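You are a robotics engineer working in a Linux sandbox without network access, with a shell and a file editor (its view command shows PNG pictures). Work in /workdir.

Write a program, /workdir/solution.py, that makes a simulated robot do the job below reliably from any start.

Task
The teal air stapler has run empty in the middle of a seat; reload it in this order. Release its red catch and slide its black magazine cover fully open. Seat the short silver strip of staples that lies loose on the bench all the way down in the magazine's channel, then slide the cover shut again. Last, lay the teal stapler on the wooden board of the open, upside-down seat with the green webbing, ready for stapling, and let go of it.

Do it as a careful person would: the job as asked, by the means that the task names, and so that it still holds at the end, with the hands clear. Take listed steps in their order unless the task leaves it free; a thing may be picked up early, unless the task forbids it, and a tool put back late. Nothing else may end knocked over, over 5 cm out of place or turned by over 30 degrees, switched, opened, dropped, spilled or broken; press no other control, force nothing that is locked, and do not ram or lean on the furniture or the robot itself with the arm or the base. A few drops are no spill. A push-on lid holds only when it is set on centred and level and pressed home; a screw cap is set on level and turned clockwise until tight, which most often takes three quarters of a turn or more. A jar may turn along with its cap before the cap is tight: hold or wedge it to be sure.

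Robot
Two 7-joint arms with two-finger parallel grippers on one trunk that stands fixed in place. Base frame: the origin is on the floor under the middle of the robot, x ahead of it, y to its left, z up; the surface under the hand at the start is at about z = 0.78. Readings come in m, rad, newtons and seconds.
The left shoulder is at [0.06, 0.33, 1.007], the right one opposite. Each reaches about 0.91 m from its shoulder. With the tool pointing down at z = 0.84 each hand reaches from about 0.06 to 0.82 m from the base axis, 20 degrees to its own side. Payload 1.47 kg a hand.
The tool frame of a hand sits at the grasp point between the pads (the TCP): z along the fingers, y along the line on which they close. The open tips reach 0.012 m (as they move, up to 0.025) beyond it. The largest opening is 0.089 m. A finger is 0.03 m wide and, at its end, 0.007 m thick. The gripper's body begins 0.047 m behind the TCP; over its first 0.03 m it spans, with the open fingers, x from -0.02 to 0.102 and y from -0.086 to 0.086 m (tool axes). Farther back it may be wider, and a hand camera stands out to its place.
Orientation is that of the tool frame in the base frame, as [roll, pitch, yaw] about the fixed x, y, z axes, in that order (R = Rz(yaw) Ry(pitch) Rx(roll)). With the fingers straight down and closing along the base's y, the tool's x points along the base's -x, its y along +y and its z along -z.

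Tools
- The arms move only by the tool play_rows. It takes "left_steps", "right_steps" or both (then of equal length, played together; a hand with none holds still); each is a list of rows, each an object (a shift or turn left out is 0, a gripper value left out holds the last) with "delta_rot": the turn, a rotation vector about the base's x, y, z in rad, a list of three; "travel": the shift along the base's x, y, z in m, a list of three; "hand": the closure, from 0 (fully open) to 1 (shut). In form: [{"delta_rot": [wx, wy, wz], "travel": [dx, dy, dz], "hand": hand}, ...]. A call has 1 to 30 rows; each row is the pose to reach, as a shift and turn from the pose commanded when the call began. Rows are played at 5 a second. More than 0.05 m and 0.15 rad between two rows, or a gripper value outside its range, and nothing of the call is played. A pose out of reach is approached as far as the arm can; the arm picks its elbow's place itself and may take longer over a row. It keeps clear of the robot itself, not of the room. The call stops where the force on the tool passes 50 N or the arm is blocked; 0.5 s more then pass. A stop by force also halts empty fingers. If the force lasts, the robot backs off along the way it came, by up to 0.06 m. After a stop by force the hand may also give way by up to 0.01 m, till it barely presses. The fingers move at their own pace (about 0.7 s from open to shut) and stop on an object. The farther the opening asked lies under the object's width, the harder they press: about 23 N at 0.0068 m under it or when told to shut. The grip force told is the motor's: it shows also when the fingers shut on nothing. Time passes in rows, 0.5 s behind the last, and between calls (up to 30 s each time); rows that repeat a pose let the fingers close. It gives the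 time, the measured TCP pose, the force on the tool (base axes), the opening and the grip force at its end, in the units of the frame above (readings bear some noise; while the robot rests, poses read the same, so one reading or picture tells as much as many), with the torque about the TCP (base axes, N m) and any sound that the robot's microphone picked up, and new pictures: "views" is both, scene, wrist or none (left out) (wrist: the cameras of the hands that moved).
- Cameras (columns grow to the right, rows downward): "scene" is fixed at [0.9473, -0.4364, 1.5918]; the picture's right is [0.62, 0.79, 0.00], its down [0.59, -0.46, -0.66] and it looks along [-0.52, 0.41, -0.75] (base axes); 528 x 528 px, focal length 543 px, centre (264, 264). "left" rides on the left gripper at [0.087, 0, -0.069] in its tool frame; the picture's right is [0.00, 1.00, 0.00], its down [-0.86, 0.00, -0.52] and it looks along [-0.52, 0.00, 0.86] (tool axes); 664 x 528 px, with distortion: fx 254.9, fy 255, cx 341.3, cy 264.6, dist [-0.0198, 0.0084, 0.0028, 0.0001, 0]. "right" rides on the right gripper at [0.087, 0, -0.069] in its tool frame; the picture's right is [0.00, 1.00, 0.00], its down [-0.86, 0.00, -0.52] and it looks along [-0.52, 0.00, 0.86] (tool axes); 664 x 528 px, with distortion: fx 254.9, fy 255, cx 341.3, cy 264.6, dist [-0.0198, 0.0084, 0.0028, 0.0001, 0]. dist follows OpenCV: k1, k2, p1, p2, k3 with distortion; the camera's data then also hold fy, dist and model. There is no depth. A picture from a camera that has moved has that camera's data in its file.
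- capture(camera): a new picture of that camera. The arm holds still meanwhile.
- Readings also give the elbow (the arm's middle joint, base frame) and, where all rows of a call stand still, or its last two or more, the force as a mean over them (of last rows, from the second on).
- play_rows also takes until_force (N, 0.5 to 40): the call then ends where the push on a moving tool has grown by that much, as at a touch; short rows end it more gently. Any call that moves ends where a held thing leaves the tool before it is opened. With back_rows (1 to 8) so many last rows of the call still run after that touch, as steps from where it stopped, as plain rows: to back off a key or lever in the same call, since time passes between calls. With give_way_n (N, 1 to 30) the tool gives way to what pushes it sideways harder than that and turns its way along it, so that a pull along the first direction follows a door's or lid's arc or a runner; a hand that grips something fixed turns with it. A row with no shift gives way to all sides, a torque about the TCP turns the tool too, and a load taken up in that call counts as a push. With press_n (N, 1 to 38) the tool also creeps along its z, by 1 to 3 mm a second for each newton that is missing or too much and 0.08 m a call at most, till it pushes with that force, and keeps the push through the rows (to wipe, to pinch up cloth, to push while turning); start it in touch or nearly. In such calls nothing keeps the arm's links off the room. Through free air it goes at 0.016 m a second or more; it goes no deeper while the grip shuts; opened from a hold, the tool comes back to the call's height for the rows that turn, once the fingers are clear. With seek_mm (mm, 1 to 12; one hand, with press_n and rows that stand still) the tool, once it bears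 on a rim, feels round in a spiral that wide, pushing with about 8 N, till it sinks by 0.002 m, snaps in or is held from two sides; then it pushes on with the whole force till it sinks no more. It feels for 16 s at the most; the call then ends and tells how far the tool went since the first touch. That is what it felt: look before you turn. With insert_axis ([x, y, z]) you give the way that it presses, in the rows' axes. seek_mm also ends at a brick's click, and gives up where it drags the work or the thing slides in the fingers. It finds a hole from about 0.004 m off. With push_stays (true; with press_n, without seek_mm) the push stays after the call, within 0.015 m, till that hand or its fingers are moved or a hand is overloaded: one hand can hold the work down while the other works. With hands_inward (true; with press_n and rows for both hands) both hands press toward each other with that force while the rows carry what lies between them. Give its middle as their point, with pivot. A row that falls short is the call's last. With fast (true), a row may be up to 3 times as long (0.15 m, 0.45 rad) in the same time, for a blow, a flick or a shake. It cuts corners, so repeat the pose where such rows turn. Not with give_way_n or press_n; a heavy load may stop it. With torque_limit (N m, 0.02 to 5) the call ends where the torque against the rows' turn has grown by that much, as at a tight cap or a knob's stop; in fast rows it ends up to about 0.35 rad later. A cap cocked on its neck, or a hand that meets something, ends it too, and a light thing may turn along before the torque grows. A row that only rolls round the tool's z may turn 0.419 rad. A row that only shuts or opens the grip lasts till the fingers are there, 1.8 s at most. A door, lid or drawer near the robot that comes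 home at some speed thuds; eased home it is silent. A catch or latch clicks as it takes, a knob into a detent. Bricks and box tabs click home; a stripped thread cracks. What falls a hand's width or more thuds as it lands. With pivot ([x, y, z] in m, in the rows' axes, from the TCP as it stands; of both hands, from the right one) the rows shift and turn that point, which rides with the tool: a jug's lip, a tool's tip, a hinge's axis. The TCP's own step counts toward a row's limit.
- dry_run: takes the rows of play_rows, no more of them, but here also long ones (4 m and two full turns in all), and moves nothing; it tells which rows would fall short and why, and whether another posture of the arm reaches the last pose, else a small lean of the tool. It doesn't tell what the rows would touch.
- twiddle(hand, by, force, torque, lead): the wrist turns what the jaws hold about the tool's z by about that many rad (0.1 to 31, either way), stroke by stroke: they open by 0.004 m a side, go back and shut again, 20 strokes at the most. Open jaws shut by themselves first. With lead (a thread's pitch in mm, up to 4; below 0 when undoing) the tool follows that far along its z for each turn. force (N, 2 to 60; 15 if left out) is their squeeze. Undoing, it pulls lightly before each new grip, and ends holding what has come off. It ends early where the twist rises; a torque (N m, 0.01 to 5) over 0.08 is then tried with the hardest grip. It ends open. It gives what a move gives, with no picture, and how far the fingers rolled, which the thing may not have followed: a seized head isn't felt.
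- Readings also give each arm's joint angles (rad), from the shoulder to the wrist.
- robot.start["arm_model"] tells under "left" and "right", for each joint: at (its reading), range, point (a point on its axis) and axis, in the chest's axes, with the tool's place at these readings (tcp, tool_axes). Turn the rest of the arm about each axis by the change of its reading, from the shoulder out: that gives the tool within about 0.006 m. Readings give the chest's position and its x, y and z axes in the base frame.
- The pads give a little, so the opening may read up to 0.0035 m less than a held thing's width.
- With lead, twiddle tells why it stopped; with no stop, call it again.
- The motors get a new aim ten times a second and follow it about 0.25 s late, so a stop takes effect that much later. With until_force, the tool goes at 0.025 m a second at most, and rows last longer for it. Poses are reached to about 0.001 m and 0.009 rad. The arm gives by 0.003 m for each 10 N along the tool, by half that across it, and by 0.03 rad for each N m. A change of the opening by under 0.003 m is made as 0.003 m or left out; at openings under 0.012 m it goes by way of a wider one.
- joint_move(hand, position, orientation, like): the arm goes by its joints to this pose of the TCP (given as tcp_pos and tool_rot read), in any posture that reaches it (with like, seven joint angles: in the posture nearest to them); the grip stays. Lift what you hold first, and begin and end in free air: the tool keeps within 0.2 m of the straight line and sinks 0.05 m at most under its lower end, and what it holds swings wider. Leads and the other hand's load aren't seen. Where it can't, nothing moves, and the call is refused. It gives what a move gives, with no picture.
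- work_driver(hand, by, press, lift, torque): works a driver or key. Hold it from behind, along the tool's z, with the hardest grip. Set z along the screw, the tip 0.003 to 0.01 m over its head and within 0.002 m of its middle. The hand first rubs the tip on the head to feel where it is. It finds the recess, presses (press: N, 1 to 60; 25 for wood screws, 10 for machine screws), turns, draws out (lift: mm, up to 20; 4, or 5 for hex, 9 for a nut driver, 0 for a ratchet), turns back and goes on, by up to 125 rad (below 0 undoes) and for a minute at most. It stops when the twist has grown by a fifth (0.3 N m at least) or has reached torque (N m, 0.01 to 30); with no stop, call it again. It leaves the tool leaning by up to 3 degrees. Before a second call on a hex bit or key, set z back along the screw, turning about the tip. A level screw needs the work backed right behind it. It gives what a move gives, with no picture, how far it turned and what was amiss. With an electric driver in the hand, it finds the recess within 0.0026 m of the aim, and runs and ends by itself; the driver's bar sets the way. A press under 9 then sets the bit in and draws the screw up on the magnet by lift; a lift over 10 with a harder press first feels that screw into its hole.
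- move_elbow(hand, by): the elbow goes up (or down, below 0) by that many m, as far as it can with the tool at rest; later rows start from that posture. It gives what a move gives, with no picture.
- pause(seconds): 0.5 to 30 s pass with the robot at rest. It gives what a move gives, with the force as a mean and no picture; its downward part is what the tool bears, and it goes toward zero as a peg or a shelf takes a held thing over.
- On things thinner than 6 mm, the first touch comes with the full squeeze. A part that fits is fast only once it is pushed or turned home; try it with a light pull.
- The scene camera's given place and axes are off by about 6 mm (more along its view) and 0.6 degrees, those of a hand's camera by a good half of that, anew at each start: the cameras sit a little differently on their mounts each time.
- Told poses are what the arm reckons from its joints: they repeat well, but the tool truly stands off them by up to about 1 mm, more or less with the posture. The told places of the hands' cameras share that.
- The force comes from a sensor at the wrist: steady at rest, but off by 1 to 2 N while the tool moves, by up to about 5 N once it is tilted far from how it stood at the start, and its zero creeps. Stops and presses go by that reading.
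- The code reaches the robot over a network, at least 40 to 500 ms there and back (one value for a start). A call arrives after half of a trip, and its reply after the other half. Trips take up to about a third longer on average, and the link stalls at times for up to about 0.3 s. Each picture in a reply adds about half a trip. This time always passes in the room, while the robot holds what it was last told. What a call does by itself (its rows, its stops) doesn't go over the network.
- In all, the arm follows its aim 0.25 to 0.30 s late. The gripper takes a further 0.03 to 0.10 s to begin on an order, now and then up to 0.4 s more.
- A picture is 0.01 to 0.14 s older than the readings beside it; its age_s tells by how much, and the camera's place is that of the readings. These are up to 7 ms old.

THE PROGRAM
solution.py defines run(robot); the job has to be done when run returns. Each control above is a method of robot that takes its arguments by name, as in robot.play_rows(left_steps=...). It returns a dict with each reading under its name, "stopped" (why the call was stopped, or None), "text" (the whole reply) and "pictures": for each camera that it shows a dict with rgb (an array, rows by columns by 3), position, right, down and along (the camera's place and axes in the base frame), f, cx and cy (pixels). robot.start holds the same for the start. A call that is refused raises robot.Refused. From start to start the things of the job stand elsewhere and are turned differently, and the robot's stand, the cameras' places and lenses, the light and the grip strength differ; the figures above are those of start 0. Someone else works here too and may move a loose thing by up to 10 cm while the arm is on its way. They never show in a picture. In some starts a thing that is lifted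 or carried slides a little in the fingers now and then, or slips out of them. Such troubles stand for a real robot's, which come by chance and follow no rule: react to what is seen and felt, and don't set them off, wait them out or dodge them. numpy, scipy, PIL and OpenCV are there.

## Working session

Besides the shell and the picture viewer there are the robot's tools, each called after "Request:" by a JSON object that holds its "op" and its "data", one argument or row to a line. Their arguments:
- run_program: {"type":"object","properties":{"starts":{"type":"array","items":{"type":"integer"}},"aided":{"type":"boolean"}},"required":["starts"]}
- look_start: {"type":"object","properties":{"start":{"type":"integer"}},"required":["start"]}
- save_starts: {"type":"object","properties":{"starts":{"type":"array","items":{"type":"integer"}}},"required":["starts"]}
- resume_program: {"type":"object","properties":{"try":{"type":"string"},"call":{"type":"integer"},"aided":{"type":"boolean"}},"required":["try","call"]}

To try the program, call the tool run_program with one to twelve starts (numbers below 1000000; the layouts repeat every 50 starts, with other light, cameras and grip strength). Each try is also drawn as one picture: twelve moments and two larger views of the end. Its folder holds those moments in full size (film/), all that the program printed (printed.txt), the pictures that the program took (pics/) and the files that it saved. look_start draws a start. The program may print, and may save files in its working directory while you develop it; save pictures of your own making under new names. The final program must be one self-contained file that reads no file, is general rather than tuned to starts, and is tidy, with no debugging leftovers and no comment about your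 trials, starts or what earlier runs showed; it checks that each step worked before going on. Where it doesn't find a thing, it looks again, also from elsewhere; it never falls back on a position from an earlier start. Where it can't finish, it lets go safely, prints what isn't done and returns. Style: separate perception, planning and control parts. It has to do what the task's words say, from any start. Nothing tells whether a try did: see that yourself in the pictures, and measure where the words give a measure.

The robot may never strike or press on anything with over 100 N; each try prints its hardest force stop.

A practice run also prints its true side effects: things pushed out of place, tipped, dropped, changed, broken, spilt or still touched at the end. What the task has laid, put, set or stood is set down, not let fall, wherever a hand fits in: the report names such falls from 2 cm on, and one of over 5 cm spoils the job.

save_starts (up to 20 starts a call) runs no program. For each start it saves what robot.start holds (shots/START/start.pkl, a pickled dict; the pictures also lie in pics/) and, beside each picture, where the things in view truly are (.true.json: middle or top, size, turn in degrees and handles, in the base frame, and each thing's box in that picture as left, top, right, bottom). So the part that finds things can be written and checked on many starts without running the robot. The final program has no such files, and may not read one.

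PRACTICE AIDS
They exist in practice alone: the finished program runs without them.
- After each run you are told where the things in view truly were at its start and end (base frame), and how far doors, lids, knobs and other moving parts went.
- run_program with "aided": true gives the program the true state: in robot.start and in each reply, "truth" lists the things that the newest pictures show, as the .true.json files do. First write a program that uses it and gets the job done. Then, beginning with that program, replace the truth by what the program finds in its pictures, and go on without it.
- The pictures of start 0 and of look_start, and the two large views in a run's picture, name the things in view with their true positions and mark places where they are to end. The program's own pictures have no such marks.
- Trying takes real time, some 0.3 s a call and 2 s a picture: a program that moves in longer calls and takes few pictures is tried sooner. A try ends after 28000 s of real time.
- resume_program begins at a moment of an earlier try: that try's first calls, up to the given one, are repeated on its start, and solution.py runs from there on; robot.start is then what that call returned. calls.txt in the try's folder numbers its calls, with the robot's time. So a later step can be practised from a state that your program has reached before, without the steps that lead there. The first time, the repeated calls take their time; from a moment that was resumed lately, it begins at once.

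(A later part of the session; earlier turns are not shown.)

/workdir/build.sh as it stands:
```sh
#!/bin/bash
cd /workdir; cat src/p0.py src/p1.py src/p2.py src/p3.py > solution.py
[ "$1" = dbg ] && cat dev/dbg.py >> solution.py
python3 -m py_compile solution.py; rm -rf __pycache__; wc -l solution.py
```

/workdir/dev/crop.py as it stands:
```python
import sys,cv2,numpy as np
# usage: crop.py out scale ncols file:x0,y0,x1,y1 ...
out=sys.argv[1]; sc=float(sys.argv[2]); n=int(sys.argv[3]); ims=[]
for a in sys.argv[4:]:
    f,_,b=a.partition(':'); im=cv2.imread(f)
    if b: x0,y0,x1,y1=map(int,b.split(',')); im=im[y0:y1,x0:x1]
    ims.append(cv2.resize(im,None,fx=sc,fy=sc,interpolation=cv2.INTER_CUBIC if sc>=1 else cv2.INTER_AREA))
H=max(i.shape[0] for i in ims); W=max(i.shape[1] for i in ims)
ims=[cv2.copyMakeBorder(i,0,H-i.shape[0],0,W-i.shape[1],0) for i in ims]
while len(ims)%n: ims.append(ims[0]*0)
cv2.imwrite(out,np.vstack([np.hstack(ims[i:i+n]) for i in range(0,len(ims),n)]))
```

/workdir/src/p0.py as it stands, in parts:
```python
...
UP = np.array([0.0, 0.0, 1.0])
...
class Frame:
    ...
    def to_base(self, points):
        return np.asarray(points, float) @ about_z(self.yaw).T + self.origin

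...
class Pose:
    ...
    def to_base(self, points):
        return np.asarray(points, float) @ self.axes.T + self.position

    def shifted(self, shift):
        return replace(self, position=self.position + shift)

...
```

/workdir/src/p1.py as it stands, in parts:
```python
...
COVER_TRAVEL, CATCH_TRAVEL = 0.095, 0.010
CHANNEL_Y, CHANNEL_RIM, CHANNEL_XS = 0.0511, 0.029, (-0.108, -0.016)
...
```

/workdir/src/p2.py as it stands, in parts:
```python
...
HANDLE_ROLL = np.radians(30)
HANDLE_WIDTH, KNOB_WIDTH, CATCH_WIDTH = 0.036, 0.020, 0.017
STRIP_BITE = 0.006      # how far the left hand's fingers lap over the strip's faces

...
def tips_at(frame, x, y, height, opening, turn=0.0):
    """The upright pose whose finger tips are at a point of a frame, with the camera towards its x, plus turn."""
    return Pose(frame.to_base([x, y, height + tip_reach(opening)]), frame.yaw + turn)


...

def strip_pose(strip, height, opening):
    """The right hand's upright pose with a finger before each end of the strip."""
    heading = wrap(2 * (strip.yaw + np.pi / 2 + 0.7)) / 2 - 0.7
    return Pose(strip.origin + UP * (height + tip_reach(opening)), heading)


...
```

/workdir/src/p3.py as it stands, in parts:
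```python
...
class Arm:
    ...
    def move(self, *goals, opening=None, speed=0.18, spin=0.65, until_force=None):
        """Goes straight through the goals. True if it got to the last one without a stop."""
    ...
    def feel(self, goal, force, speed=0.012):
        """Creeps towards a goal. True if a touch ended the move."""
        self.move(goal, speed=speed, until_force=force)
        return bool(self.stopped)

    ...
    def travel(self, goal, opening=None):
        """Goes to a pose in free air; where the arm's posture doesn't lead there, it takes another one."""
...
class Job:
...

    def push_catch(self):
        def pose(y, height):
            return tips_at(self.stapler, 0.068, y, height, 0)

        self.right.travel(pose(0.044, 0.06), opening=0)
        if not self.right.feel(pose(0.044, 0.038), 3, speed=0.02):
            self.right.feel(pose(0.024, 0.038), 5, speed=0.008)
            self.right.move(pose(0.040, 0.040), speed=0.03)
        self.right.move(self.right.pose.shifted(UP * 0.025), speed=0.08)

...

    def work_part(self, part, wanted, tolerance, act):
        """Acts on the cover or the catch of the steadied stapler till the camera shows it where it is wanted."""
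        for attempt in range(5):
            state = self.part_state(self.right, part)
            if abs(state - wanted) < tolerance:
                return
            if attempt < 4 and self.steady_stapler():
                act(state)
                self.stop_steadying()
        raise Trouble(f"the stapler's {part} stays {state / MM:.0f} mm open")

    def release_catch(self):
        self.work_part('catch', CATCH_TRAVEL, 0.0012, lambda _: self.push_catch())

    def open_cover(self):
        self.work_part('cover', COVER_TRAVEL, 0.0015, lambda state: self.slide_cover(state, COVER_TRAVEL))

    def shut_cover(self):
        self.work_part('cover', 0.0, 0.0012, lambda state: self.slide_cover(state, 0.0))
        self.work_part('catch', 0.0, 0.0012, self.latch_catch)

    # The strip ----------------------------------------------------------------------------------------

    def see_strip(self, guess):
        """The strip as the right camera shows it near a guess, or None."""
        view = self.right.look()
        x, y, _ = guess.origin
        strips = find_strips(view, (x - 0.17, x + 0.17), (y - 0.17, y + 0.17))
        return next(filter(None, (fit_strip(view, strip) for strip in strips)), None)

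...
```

Request:
{"op": "run_program", "data": {
  "starts": [3,6,13,14],
  "aided": true
}}

```text
start 3: the program ran to its end; ended at 314 s after 155 calls; force stops 0; side effects: none; picture: runs/017_start3/film.png
truly, at the start (base frame, m): magazine cover middle [0.62, -0.077, 0.813], slid to 0.0 (shut 0.0, open 0.095); staple strip middle [0.71, -0.34, 0.783], turned -28.0 degrees; teal stapler magazine top [0.568, -0.087, 0.797], turned 11.0 degrees; air stapler middle [0.639, -0.125, 0.803], turned 11.0 degrees; board of the open seat top [0.624, 0.308, 0.85], turned -121.0 degrees; loose thread middle [0.519, 0.045, 0.781]; loose thread middle [0.628, 0.0, 0.781]; seat cover edge middle [0.619, 0.31, 0.841], its own corners [[0.555, 0.628, 0.882], [0.301, 0.213, 0.882], [0.69, 0.012, 0.885], [0.919, 0.388, 0.886]], 36% lying open; stapler trigger middle [0.587, -0.119, 0.803], turned to -0.0 degrees (shut 0.0, open 17.0); open seat middle [0.622, 0.305, 0.817], turned -121.0 degrees; seat wadding middle [0.429, 0.421, 0.841], its own corners [[0.505, 0.57, 0.852], [0.331, 0.3, 0.854], [0.331, 0.243, 0.829], [0.543, 0.589, 0.829]], 86% lying open; teal stapler catch middle [0.7, -0.086, 0.816], slid to -0.0 (shut 0.0, open 0.01)
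truly, at the end (base frame, m): magazine cover middle [0.802, 0.265, 0.883], slid to 0.0 (shut 0.0, open 0.095); teal stapler magazine top [0.829, 0.31, 0.867], turned -120.0 degrees; air stapler middle [0.753, 0.282, 0.873], turned -120.0 degrees; board of the open seat top [0.624, 0.308, 0.85], turned -121.0 degrees; seat wadding middle [0.429, 0.421, 0.841], its own corners [[0.505, 0.57, 0.852], [0.331, 0.3, 0.854], [0.331, 0.243, 0.829], [0.543, 0.589, 0.829]], 86% lying open; seat cover edge middle [0.621, 0.313, 0.84], its own corners [[0.555, 0.628, 0.882], [0.299, 0.214, 0.881], [0.692, 0.017, 0.885], [0.919, 0.388, 0.886]], 38% lying open; open seat middle [0.622, 0.305, 0.817], turned -121.0 degrees; teal stapler catch middle [0.743, 0.211, 0.886], slid to 0.0 (shut 0.0, open 0.01); stapler trigger middle [0.792, 0.317, 0.873], turned to -0.0 degrees (shut 0.0, open 17.0)
truly, parts that move: magazine cover slides from 0 (shut) to 95 (open) mm: 0 at the start, 0 to 94.8 on the way, 0 at the end; stapler trigger turns from 0 (shut) to 17 (open) degrees: -0 at the start, -0 to -0 on the way, -0 at the end; teal stapler catch slides from 0 (shut) to 10 (open) mm: -0 at the start, -0 to 10 on the way, 0 at the end
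Done: find the things.
Done: put the stapler where both hands reach it.
Done: release the catch.
Done: open the cover.
Done: seat the strip.
Done: shut the cover.
Done: lay the stapler on the board.

start 6: the program ran to its end; ended at 179 s after 92 calls; force stops 0; side effects: none; picture: runs/017_start6/film.png
truly, at the start (base frame, m): magazine cover middle [0.599, -0.11, 0.813], slid to 0.0 (shut 0.0, open 0.095); staple strip middle [0.66, -0.34, 0.783], turned -28.0 degrees; teal stapler magazine top [0.546, -0.108, 0.797], turned -1.0 degrees; air stapler middle [0.607, -0.161, 0.803], turned -1.0 degrees; board of the open seat top [0.574, 0.308, 0.85], turned -121.0 degrees; loose thread middle [0.469, 0.045, 0.781]; stapler trigger middle [0.558, -0.144, 0.803], turned to -0.0 degrees (shut 0.0, open 17.0); seat cover edge middle [0.569, 0.31, 0.841], its own corners [[0.505, 0.628, 0.882], [0.251, 0.213, 0.882], [0.64, 0.012, 0.885], [0.869, 0.388, 0.886]], 36% lying open; loose thread middle [0.578, 0.0, 0.781]; open seat middle [0.572, 0.305, 0.817], turned -121.0 degrees; air hose middle [0.473, -0.27, 0.694]; teal stapler catch middle [0.674, -0.135, 0.816], slid to -0.0 (shut 0.0, open 0.01); seat wadding middle [0.379, 0.421, 0.841], its own corners [[0.455, 0.57, 0.852], [0.281, 0.3, 0.854], [0.281, 0.243, 0.829], [0.493, 0.589, 0.829]], 86% lying open; loose thread middle [0.789, -0.247, 0.781]
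truly, at the end (base frame, m): magazine cover middle [0.496, -0.203, 0.813], slid to 0.0147 (shut 0.0, open 0.095); staple strip middle [0.66, -0.34, 0.783], turned -28.0 degrees; teal stapler magazine top [0.502, -0.136, 0.797], turned -94.0 degrees; air stapler middle [0.446, -0.193, 0.803], turned -94.0 degrees; board of the open seat top [0.574, 0.308, 0.85], turned -121.0 degrees; stapler trigger middle [0.465, -0.145, 0.803], turned to -0.0 degrees (shut 0.0, open 17.0); teal stapler catch middle [0.458, -0.262, 0.816], slid to 0.0099 (shut 0.0, open 0.01); seat wadding middle [0.379, 0.421, 0.841], its own corners [[0.455, 0.57, 0.852], [0.281, 0.3, 0.854], [0.281, 0.243, 0.829], [0.493, 0.589, 0.829]], 86% lying open; seat cover edge middle [0.569, 0.31, 0.841], its own corners [[0.505, 0.628, 0.882], [0.251, 0.213, 0.882], [0.64, 0.012, 0.885], [0.869, 0.388, 0.886]], 36% lying open; loose thread middle [0.469, 0.045, 0.781]; open seat middle [0.572, 0.305, 0.817], turned -121.0 degrees; loose thread middle [0.739, 0.0, 0.781]; loose thread middle [0.789, -0.247, 0.781]
truly, parts that move: magazine cover slides from 0 (shut) to 95 (open) mm: 0 at the start, 0 to 15.2 on the way, 14.7 at the end; stapler trigger turns from 0 (shut) to 17 (open) degrees: -0 at the start, -0 to -0 on the way, -0 at the end; teal stapler catch slides from 0 (shut) to 10 (open) mm: -0 at the start, -0 to 10 on the way, 9.9 at the end
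Done: find the things.
Done: put the stapler where both hands reach it.
Done: release the catch.
Stopped: the stapler's cover stays 15 mm open. Not done: open the cover; seat the strip; shut the cover; lay the stapler on the board.

start 13: the program ran to its end; ended at 349 s after 171 calls; force stops 0; side effects: none; picture: runs/017_start13/film.png
truly, at the start (base frame, m): magazine cover middle [0.647, -0.213, 0.813], slid to 0.0 (shut 0.0, open 0.095); staple strip middle [0.66, -0.34, 0.783], turned -28.0 degrees; teal stapler magazine top [0.7, -0.212, 0.797], turned -179.0 degrees; air stapler middle [0.637, -0.162, 0.803], turned -179.0 degrees; board of the open seat top [0.574, 0.308, 0.85], turned -121.0 degrees; teal stapler catch middle [0.571, -0.191, 0.816], slid to -0.0 (shut 0.0, open 0.01); loose thread middle [0.469, 0.045, 0.781]; stapler trigger middle [0.687, -0.177, 0.803], turned to -0.0 degrees (shut 0.0, open 17.0); loose thread middle [0.578, 0.0, 0.781]; seat cover edge middle [0.569, 0.31, 0.841], its own corners [[0.505, 0.628, 0.882], [0.251, 0.213, 0.882], [0.64, 0.012, 0.885], [0.869, 0.388, 0.886]], 36% lying open; open seat middle [0.572, 0.305, 0.817], turned -121.0 degrees; loose thread middle [0.731, -0.463, 0.781]; seat wadding middle [0.379, 0.421, 0.841], its own corners [[0.455, 0.57, 0.852], [0.281, 0.3, 0.854], [0.281, 0.243, 0.829], [0.493, 0.589, 0.829]], 86% lying open
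truly, at the end (base frame, m): magazine cover middle [0.754, 0.264, 0.883], slid to 0.0 (shut 0.0, open 0.095); teal stapler magazine top [0.781, 0.309, 0.867], turned -121.0 degrees; air stapler middle [0.705, 0.281, 0.873], turned -121.0 degrees; board of the open seat top [0.574, 0.308, 0.85], turned -121.0 degrees; seat wadding middle [0.379, 0.421, 0.841], its own corners [[0.455, 0.57, 0.852], [0.281, 0.3, 0.854], [0.281, 0.243, 0.829], [0.493, 0.589, 0.829]], 86% lying open; seat cover edge middle [0.569, 0.31, 0.841], its own corners [[0.505, 0.628, 0.882], [0.251, 0.213, 0.882], [0.64, 0.012, 0.885], [0.869, 0.388, 0.886]], 37% lying open; open seat middle [0.572, 0.305, 0.817], turned -121.0 degrees; teal stapler catch middle [0.694, 0.21, 0.886], slid to 0.0 (shut 0.0, open 0.01); stapler trigger middle [0.744, 0.316, 0.873], turned to -0.0 degrees (shut 0.0, open 17.0); air hose middle [0.439, -0.131, 0.726]
truly, parts that move: magazine cover slides from 0 (shut) to 95 (open) mm: 0 at the start, 0 to 93.8 on the way, 0 at the end; teal stapler catch slides from 0 (shut) to 10 (open) mm: -0 at the start, -0 to 10 on the way, 0 at the end; stapler trigger turns from 0 (shut) to 17 (open) degrees: -0 at the start, -0 to -0 on the way, -0 at the end
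Done: find the things.
The stapler slipped out of the hand.
Done: put the stapler where both hands reach it.
Done: release the catch.
Done: open the cover.
Done: seat the strip.
Done: shut the cover.
Done: lay the stapler on the board.

start 14: the program ran to its end; ended at 306 s after 160 calls; force stops 0; side effects: none; picture: runs/017_start14/film.png
truly, at the start (base frame, m): magazine cover middle [0.672, -0.134, 0.813], slid to 0.0 (shut 0.0, open 0.095); staple strip middle [0.71, -0.29, 0.783], turned -28.0 degrees; teal stapler magazine top [0.724, -0.131, 0.797], turned -176.0 degrees; air stapler middle [0.659, -0.084, 0.803], turned -176.0 degrees; board of the open seat top [0.624, 0.358, 0.85], turned -121.0 degrees; loose thread middle [0.52, 0.095, 0.781]; teal stapler catch middle [0.594, -0.116, 0.816], slid to -0.0 (shut 0.0, open 0.01); seat cover edge middle [0.619, 0.36, 0.841], its own corners [[0.555, 0.678, 0.882], [0.301, 0.263, 0.882], [0.69, 0.062, 0.885], [0.919, 0.438, 0.886]], 36% lying open; loose thread middle [0.628, 0.05, 0.781]; open seat middle [0.622, 0.355, 0.817], turned -121.0 degrees; seat wadding middle [0.429, 0.471, 0.841], its own corners [[0.505, 0.62, 0.852], [0.331, 0.35, 0.854], [0.331, 0.293, 0.829], [0.543, 0.639, 0.829]], 86% lying open; stapler trigger middle [0.709, -0.096, 0.803], turned to -0.0 degrees (shut 0.0, open 17.0)
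truly, at the end (base frame, m): magazine cover middle [0.803, 0.312, 0.883], slid to 0.0 (shut 0.0, open 0.095); teal stapler magazine top [0.83, 0.356, 0.867], turned -121.0 degrees; air stapler middle [0.754, 0.33, 0.873], turned -121.0 degrees; board of the open seat top [0.624, 0.358, 0.85], turned -121.0 degrees; seat wadding middle [0.429, 0.471, 0.841], its own corners [[0.505, 0.62, 0.852], [0.331, 0.35, 0.854], [0.331, 0.293, 0.829], [0.543, 0.639, 0.829]], 86% lying open; seat cover edge middle [0.619, 0.36, 0.841], its own corners [[0.555, 0.678, 0.882], [0.301, 0.263, 0.882], [0.69, 0.062, 0.885], [0.919, 0.438, 0.886]], 37% lying open; open seat middle [0.622, 0.355, 0.817], turned -121.0 degrees; teal stapler catch middle [0.742, 0.259, 0.886], slid to 0.0 (shut 0.0, open 0.01); stapler trigger middle [0.793, 0.364, 0.873], turned to -0.0 degrees (shut 0.0, open 17.0)
truly, parts that move: magazine cover slides from 0 (shut) to 95 (open) mm: 0 at the start, 0 to 95 on the way, 0 at the end; teal stapler catch slides from 0 (shut) to 10 (open) mm: -0 at the start, -0 to 10 on the way, 0 at the end; stapler trigger turns from 0 (shut) to 17 (open) degrees: -0 at the start, -0 to -0 on the way, -0 at the end
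Done: find the things.
Done: put the stapler where both hands reach it.
Done: release the catch.
Done: open the cover.
Done: seat the strip.
Done: shut the cover.
Done: lay the stapler on the board.
```

```bash
cd /workdir && python3 dev/tr.py 017; python3 dev/tr.py 017_start6 60 135 | grep -v 'park\|stop_stead'
```

```text
== 017_start13
@8       turn_to_work 88.98683887915699
   29.4 shift_stapler play r [0.6749, -0.1315, 0.8574] h1 w0.0 F [0.3, 0.3, -0.6] stopped in row 6 (right hand): the held thing left the tool; the comma
   32.1 lost_stapler play r [0.673, -0.1071, 0.9495] h1 w0.0 F [0.1, 0.3, -0.4]  ['right hand OOR: row 2 (row 2: the arm is stretched; short by 0.006 m and 0.0 rad)']
@34       turn_to_work 89.06397526868305
@189       strip_in_channel ((-0.05649999999999995), {'name': 'staple strip', 'centre': [0.5, -0.126, 0.803], 'size': [0.04, 0.012, 0.006], 'yaw': -91.0, 'tilt': 90, 'foot_top_z': [0.797, 0.809]})
@326       droop_in_hand ((5.5), 1)
== 017_start14
@8       turn_to_work 86.43013018391262
@32       turn_to_work 86.61954900872813
@177       strip_in_channel ((-0.057499999999999954), {'name': 'staple strip', 'centre': [0.53, -0.127, 0.803], 'size': [0.04, 0.012, 0.006], 'yaw': -92.0, 'tilt': 90, 'foot_top_z': [0.797, 0.809]})
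@282       droop_in_hand ((3.5000000000000004), 3)
== 017_start3
@8       turn_to_work -100.59216859276344
@154       strip_in_channel ((-0.057499999999999954), {'name': 'staple strip', 'centre': [0.53, -0.129, 0.803], 'size': [0.04, 0.012, 0.006], 'yaw': -91.0, 'tilt': 90, 'foot_top_z': [0.797, 0.809]})
@290       droop_in_hand ((5.0), 0)
== 017_start6
@8       turn_to_work -88.70885829181537
== 017_start6
  60.0 push_catch play r [0.477, -0.2488, 0.843] h-91 w0.0 F [0.6, -0.3, -0.4] TOUCH
  61.1 push_catch play r [0.4911, -0.249, 0.8448] h-90 w0.0 F [-0.1, 0.0, -0.1]
  62.1 push_catch play r [0.4912, -0.2493, 0.8695] h-90 w0.0 F [-0.2, 0.0, -0.3]
  69.7 inspect play r [0.4611, -0.1652, 0.9605] h-91 w54.0 F [0.0, -0.3, -0.3]
      stapler True [ 0.4498 -0.1809  0.78  ] -91.0 cover 0.4 catch 10.1 ([34, 39, 33, 51], [34, 39, 33, 56]) ('TRUE', [0.451, -0.181, 0.803], -91.0, 0, 0.0, 0.01)
  70.7 inspect play r [0.4605, -0.1661, 0.9592] h-91 w54.0 F [0.0, -0.2, -0.2]
      stapler True [ 0.45   -0.1811  0.78  ] -91.1 cover 0.1 catch 10.1 ([34, 39, 33, 52], [34, 39, 33, 56]) ('TRUE', [0.451, -0.181, 0.803], -91.0, 0, 0.0, 0.01)
  72.6 steady_stapler play r [0.4574, -0.2971, 0.9601] h-91 w54.0 F [-0.2, 0.0, -0.3]
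  76.8 steady_stapler play l [0.4416, -0.0823, 0.8699] h89 w0.0 F [0.4, -0.1, 0.4]
  79.4 steady_stapler play l [0.4418, -0.081, 0.8502] h89 w0.0 F [0.4, -0.2, 0.3] TOUCH
  81.2 steady_stapler play l [0.442, -0.0812, 0.8501] h89 w0.0 F [-4.0, 4.9, 12.1]
  84.0 slide play r [0.5005, -0.2224, 0.8663] h-91 w34.0 F [0.2, 0.0, -0.4]
  86.0 slide play r [0.5004, -0.223, 0.8413] h-91 w34.0 F [-0.1, 0.1, -0.1]
  87.0 slide play r [0.5008, -0.2229, 0.8417] h-91 w19.9 F [1.4, -0.2, 0.3]
  89.4 slide play r [0.4984, -0.254, 0.8416] h-92 w19.9 F [-0.1, -4.1, 1.1] TOUCH
  90.8 slide play r [0.498, -0.2541, 0.8411] h-92 w34.0 F [0.1, -0.1, -1.4]
  91.8 slide play r [0.4993, -0.2503, 0.8657] h-91 w34.0 F [0.0, -0.1, 0.0]
  99.5 inspect play r [0.4602, -0.1662, 0.9606] h-91 w54.0 F [-0.1, -0.1, -0.2]
      stapler True [ 0.4454 -0.1936  0.78  ] -94.4 cover 14.9 catch 9.9 ([37, 41, 34, 48], [37, 41, 34, 58]) ('TRUE', [0.446, -0.193, 0.803], -94.0, 0, 0.0147, 0.01)
 100.5 inspect play r [0.4567, -0.1785, 0.9596] h-94 w54.0 F [0.0, 0.1, -0.3]
      stapler True [ 0.4455 -0.1941  0.78  ] -94.4 cover 14.9 catch 10.0 ([34, 41, 33, 50], [34, 41, 33, 56]) ('TRUE', [0.446, -0.193, 0.803], -94.0, 0, 0.0147, 0.01)
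 102.4 steady_stapler play r [0.4461, -0.31, 0.96] h-94 w54.0 F [-0.2, 0.1, -0.2]
 107.0 steady_stapler play l [0.4426, -0.0946, 0.8705] h86 w0.0 F [0.1, 0.1, 0.4]
 109.7 steady_stapler play l [0.4433, -0.0953, 0.8499] h86 w0.0 F [-0.1, 0.2, 0.6] TOUCH
 111.5 steady_stapler play l [0.4434, -0.0953, 0.8498] h86 w0.0 F [-2.8, 3.9, 12.5]
 114.0 slide play r [0.4926, -0.253, 0.8657] h-94 w34.0 F [0.1, -0.1, -0.5]
 116.1 slide play r [0.4915, -0.2531, 0.8428] h-94 w34.0 F [0.1, 0.0, -0.1] TOUCH
 117.1 slide play r [0.4917, -0.2538, 0.8667] h-94 w34.0 F [0.0, -0.5, -0.3]
 125.2 inspect play r [0.4567, -0.1798, 0.9608] h-94 w54.0 F [-0.1, 0.1, -0.2]
      stapler True [ 0.4453 -0.194   0.78  ] -94.4 cover 14.9 catch 10.0 ([34, 40, 32, 49], [34, 40, 32, 54]) ('TRUE', [0.446, -0.193, 0.803], -94.0, 0, 0.0147, 0.01)
 127.2 steady_stapler play r [0.4463, -0.3105, 0.9599] h-94 w54.0 F [0.0, 0.0, -0.2]
 131.8 steady_stapler play l [0.4432, -0.0946, 0.87] h85 w0.0 F [0.1, 0.0, 0.0]
 134.5 steady_stapler play l [0.4431, -0.0946, 0.8501] h86 w0.0 F [-0.1, 0.5, 0.7] TOUCH
```

```bash
cd /workdir && python3 dev/tr.py 017_start6 135 180 | grep  'slide'; ls runs/017_start6/pics | tr '\n' ' '; ls runs/017_start6/film | tr '\n' ' '; python3 dev/tr.py 017_start13 20 60
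```

```text
 138.9 slide play r [0.4924, -0.2535, 0.8654] h-94 w34.0 F [-0.1, -0.1, -0.3]
 141.0 slide play r [0.4913, -0.2524, 0.8426] h-94 w34.0 F [-0.3, -0.1, 0.1] TOUCH
 142.0 slide play r [0.492, -0.2523, 0.8677] h-94 w34.0 F [-0.3, 0.0, -0.1]
 163.2 slide play r [0.4923, -0.2532, 0.8656] h-94 w34.0 F [-0.3, -0.1, -0.3]
 165.3 slide play r [0.4913, -0.2524, 0.8427] h-94 w34.0 F [-0.4, 0.0, 0.0] TOUCH
 166.3 slide play r [0.4914, -0.2527, 0.8676] h-94 w34.0 F [-0.3, -0.2, -0.3]
000_left.json 000_left.png 000_right.json 000_right.png 000_scene.json 000_scene.png 002_left.json 002_left.png 009_right.json 009_right.png 011_right.json 011_right.png 028_right.json 028_right.png 030_right.json 030_right.png 047_right.json 047_right.png 049_right.json 049_right.png 068_right.json 068_right.png 070_right.json 070_right.png 085_right.json 085_right.png 099_right.json 099_right.png 113_right.json 113_right.png 00_0s.png 01_15s.png 02_34s.png 03_48s.png 04_60s.png 05_79s.png 06_92s.png 07_110s.png 08_123s.png 09_139s.png 10_165s.png 11_179s.png == 017_start13
  21.4 take_stapler play r [0.6744, -0.11, 0.8543] h1 w46.5 F [0.4, 0.4, -0.9]
  22.2 take_stapler play r [0.6746, -0.1093, 0.8553] h1 w46.5 F [-0.3, 0.5, -0.4]
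  23.1 take_stapler play r [0.674, -0.1084, 0.8547] h1 w46.5 F [-0.1, -0.2, -1.2]
  25.6 take_stapler play r [0.6743, -0.1315, 0.8174] h1 w46.5 F [0.0, 0.3, -0.5]
  27.2 take_stapler play r [0.6742, -0.131, 0.8174] h1 w36.0 F [0.7, 0.4, -0.8]
  29.4 shift_stapler play r [0.6749, -0.1315, 0.8574] h1 w0.0 F [0.3, 0.3, -0.6] stopped in row 6 (right hand): the held thing left the tool; the comma
  30.9 lost_stapler play r [0.6736, -0.1064, 0.9] h1 w0.0 F [0.6, 0.0, -0.7]
  32.1 lost_stapler play r [0.673, -0.1071, 0.9495] h1 w0.0 F [0.1, 0.3, -0.4]  ['right hand OOR: row 2 (row 2: the arm is stretched; short by 0.006 m and 0.0 rad)']
  33.6 lost_stapler play r [0.6728, -0.1071, 0.9492] h1 w88.8 F [0.1, 0.2, -0.4]
      turn_to_work 89.06397526868305
   dry every row is in reach
  36.4 take_stapler play r [0.6384, -0.0704, 0.9289] h1 w46.8 F [0.1, -0.2, -1.1]
      stapler True [ 0.6359 -0.165   0.78  ] -179.2 cover -0.2 catch None ([77, 50, 18, 20], [84, 52, 18, 28]) ('TRUE', [0.637, -0.165, 0.803], -179.0, 0, 0.0, -0.0)
  38.7 take_stapler play r [0.6753, -0.1038, 0.8693] h1 w46.8 F [0.3, 0.0, -0.5]
      stapler True [ 0.6353 -0.1645  0.78  ] -179.2 cover 0.1 catch None ([70, 51, 2, 17], [82, 58, 2, 36]) ('TRUE', [0.637, -0.165, 0.803], -179.0, 0, 0.0, -0.0)
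  41.0 take_stapler play r [0.675, -0.1117, 0.8555] h1 w46.8 F [-0.2, 0.1, -0.4]
  43.7 take_stapler play r [0.6753, -0.1349, 0.8159] h1 w46.8 F [-0.1, 0.3, -0.6]
  45.3 take_stapler play r [0.675, -0.1348, 0.816] h1 w36.0 F [-1.0, -0.3, 0.5]
  47.1 shift_stapler play r [0.6756, -0.1352, 0.8556] h1 w36.0 F [-0.8, 0.5, -10.2]
  53.8 shift_stapler play r [0.4192, -0.1395, 0.8567] h90 w36.0 F [0.0, 0.7, -9.3]
  57.9 set_stapler_down play r [0.4191, -0.1392, 0.8165] h90 w36.0 F [-0.1, 0.2, -8.5] TOUCH
  58.9 let_go_of_stapler play r [0.4201, -0.1397, 0.8169] h90 w46.5 F [0.6, 0.7, -0.6]
```

View /workdir/runs/017_start6/film.png

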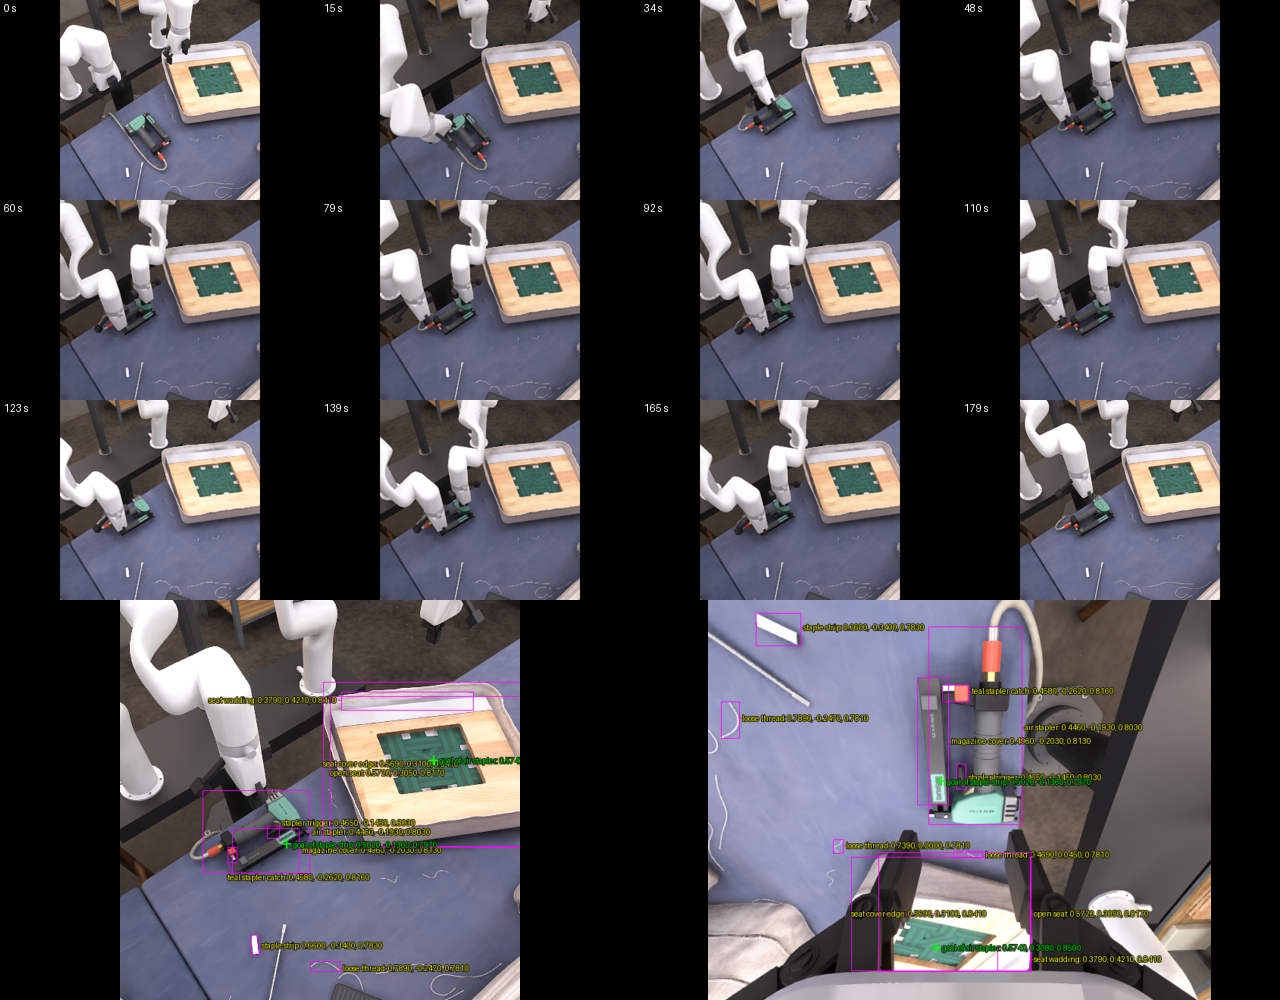

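```bash
cd /workdir && python3 dev/crop.py /tmp/a.png 4 2 runs/017_start6/pics/070_right.png:230,60,380,200 runs/017_start6/pics/030_right.png:230,60,380,200 runs/017_start6/pics/011_right.png:130,0,430,280
```

```text
(no output)
```

View /tmp/a.png

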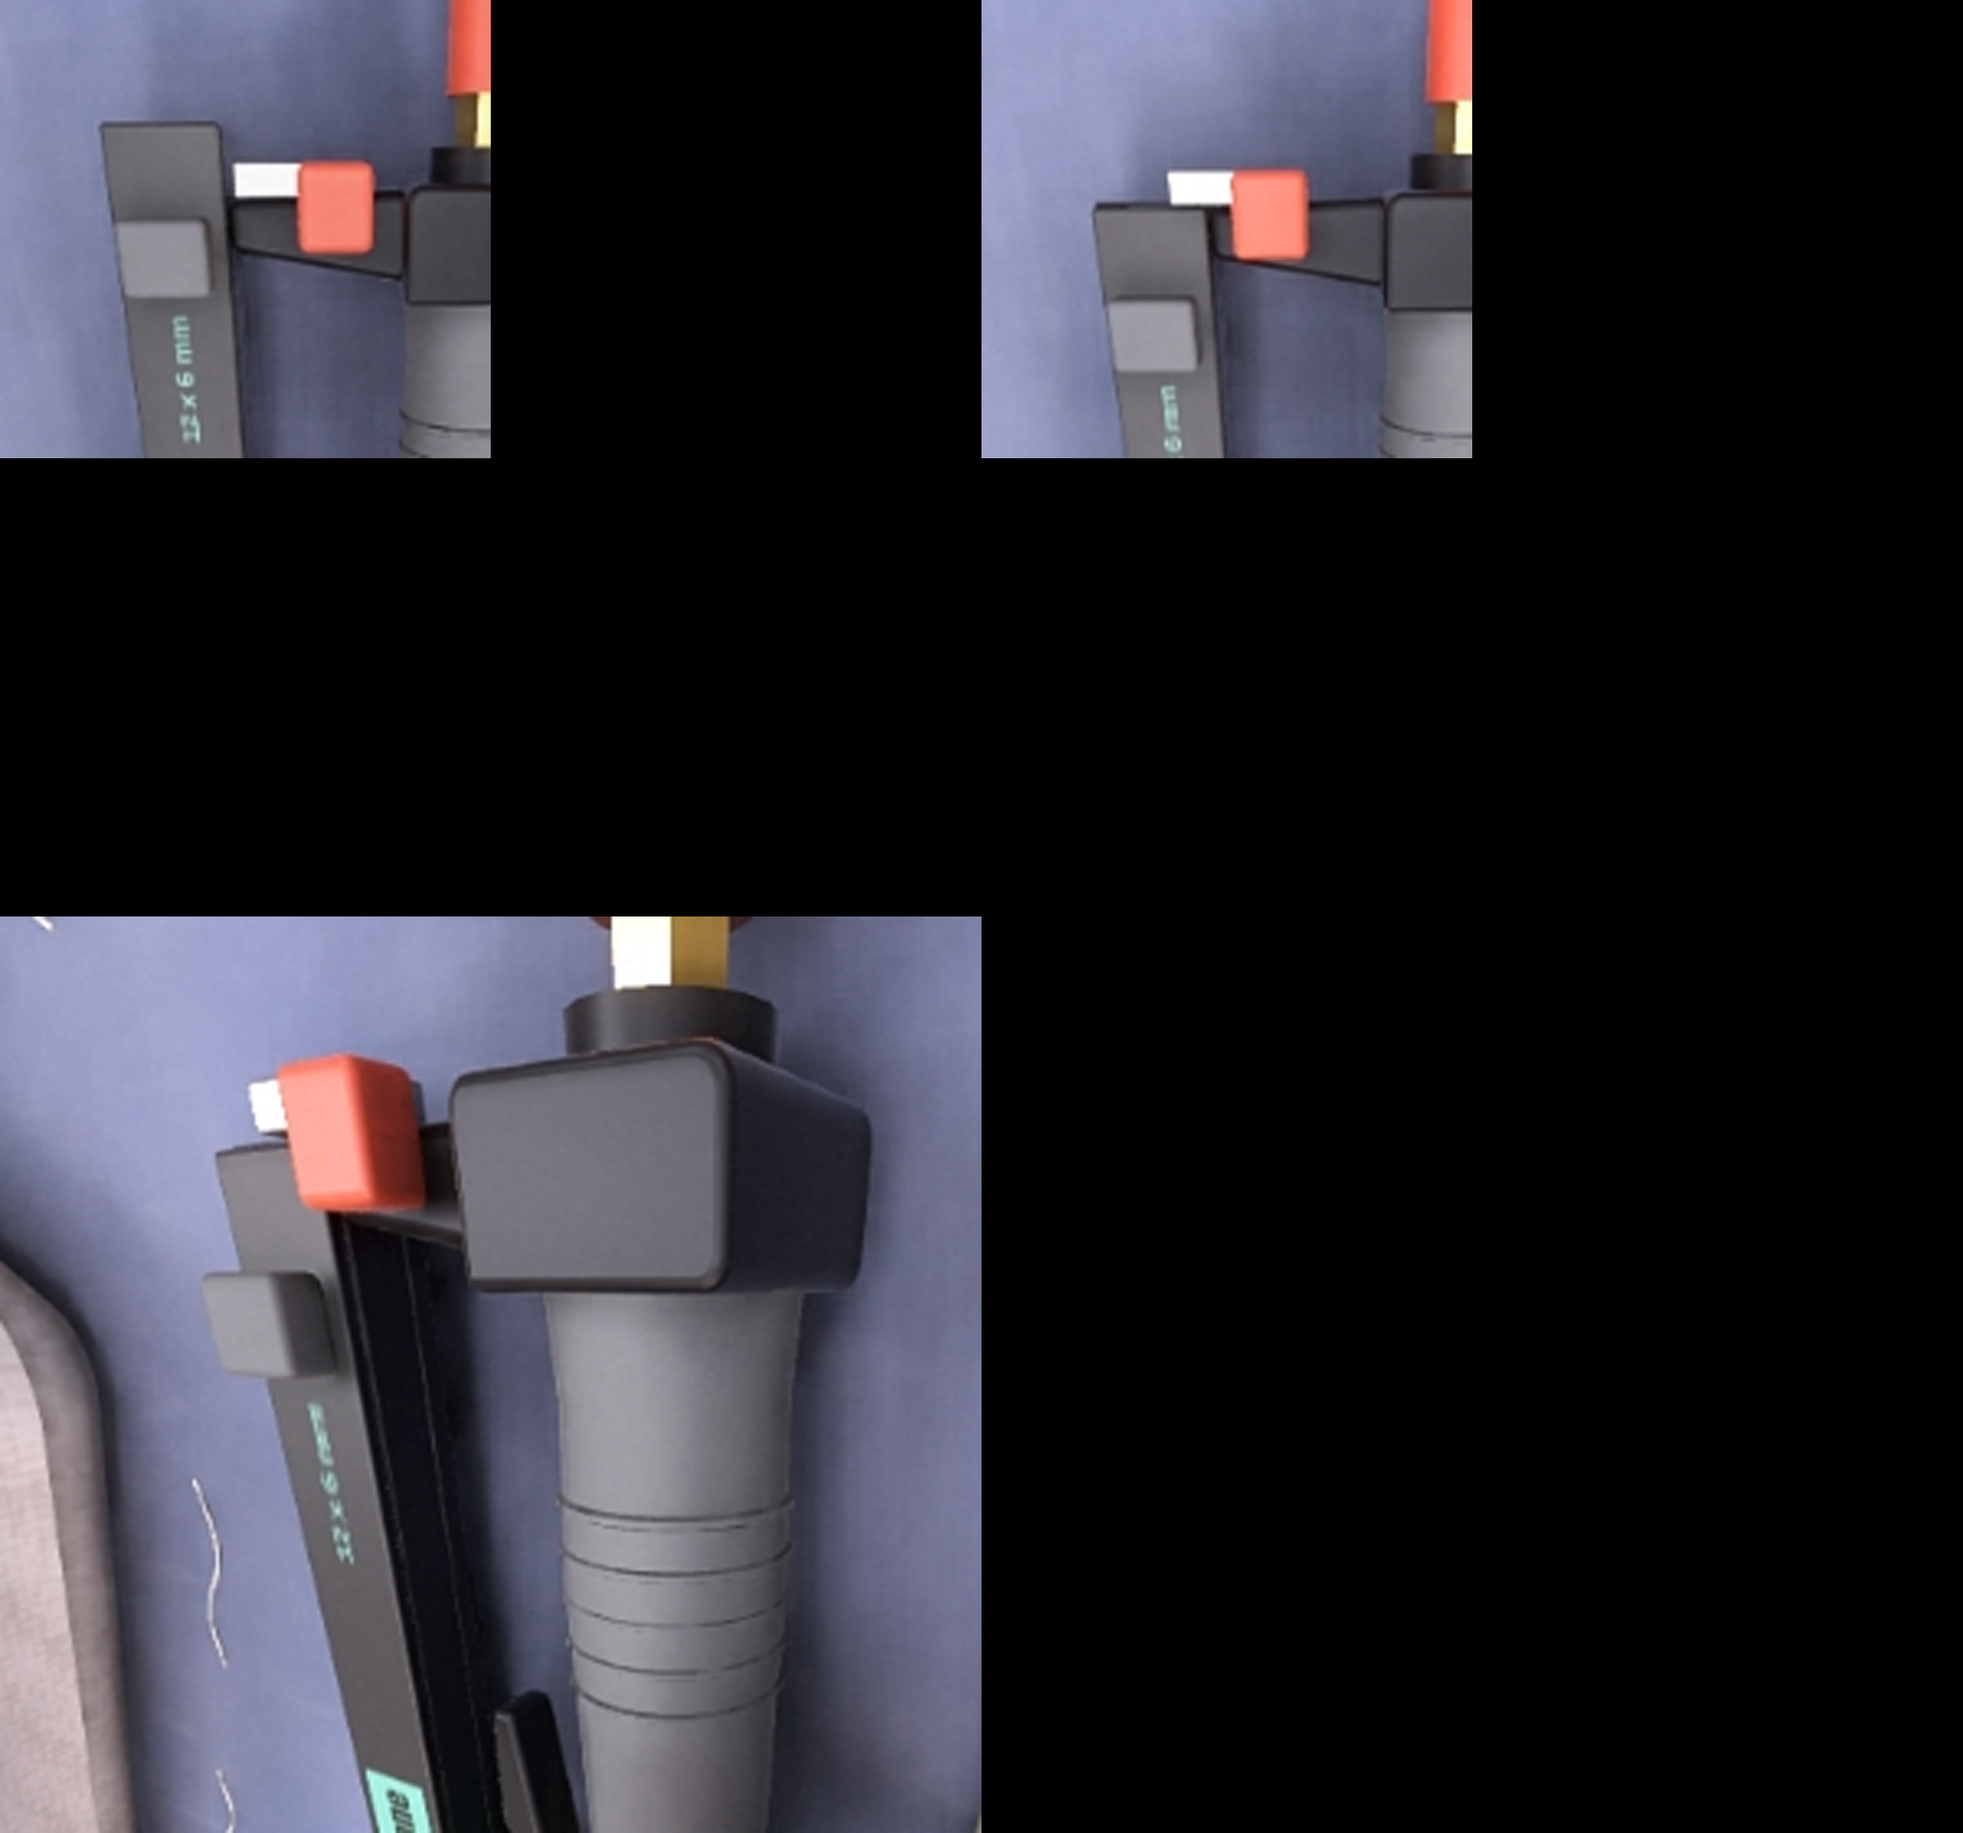

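```bash
cd /workdir && python3 - <<'E'
p=open('src/p3.py').read()
a=p.index("    def push_catch(self):"); b=p.index("    def work_part(")
p=p[:a]+'''    def push_knob(self, start, end):
        """Shut finger tips go down beside a knob and ease it against its stop; start and end are where they touch."""
        arm, onward = self.right, (end - start) / np.linalg.norm(end - start)

        def pose(point, beyond, height):
            return tips_at(self.stapler, *(point + beyond * onward), height, 0)

        arm.travel(pose(start, -0.005, 0.06), opening=0)
        if not arm.feel(pose(start, -0.005, KNOB_PUSH_Z), 3, speed=0.02):
            near_end = end if np.linalg.norm(end - start) > 0.004 else start + 0.004 * onward
            if not arm.feel(pose(near_end, -0.004, KNOB_PUSH_Z), 10, speed=0.025):
                arm.feel(pose(end, 0.011, KNOB_PUSH_Z), 5, speed=0.003)
            arm.move(arm.pose.shifted(self.stapler.to_base(np.r_[-0.01 * onward, 0]) - self.stapler.origin), speed=0.03)
        arm.move(arm.pose.shifted(UP * 0.025), speed=0.08)

'''+p[b:]
a=p.index("    def release_catch(self):"); b=p.index("    # The strip ---")
p=p[:a]+'''    def release_catch(self):
        self.work_part('catch', CATCH_TRAVEL, lambda state: plan_catch_push(state))

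    def open_cover(self):
        self.work_part('cover', COVER_TRAVEL, lambda state: plan_cover_push(state, COVER_TRAVEL))

    def shut_cover(self):
        self.work_part('cover', 0.0, lambda state: plan_cover_push(state, 0.0))

'''+p[b:]
p=p.replace("def work_part(self, part, wanted, tolerance, act):","def work_part(self, part, wanted, plan_push):")
p=p.replace('"""Acts on the cover or the catch of the steadied stapler till the camera shows it where it is wanted."""','"""Pushes the cover or the catch of the steadied stapler till the camera shows it where it is wanted."""')
p=p.replace("if abs(state - wanted) < tolerance:","if abs(state - wanted) < 0.0012:")
p=p.replace("                act(state)\n","                self.push_knob(*plan_push(state, wanted))\n")
p=p.replace("lambda state: plan_catch_push(state)","plan_catch_push").replace("lambda state: plan_cover_push(state, COVER_TRAVEL)","plan_cover_push").replace("lambda state: plan_cover_push(state, 0.0)","plan_cover_push")
open('src/p3.py','w').write(p)
p=open('src/p2.py').read()
p=p.replace("HANDLE_WIDTH, KNOB_WIDTH, CATCH_WIDTH = 0.036, 0.020, 0.017\n","HANDLE_WIDTH = 0.036\nKNOB_PUSH_Z = 0.038     # finger tips over the bench: clear of the cover, below the knobs' tops\n")
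p=p.replace("def strip_pose(",'''def plan_catch_push(now, wanted):
    """Where the shut finger tips (stapler x, y) touch the catch from the magazine's side, before and after."""
    return [np.array([0.068, 0.038 - catch]) for catch in (now, wanted)]


def plan_cover_push(now, wanted):
    """Where the shut finger tips (stapler x, y) touch the cover's knob from behind, before and after."""
    behind = -0.023 if wanted > COVER_TRAVEL / 2 else 0.023
    return [np.array([0.0404 + cover + behind, CHANNEL_Y]) for cover in (now, wanted)]


def strip_pose(''')
open('src/p2.py','w').write(p)
E
./build.sh dbg
```

```text
1358 solution.py
```

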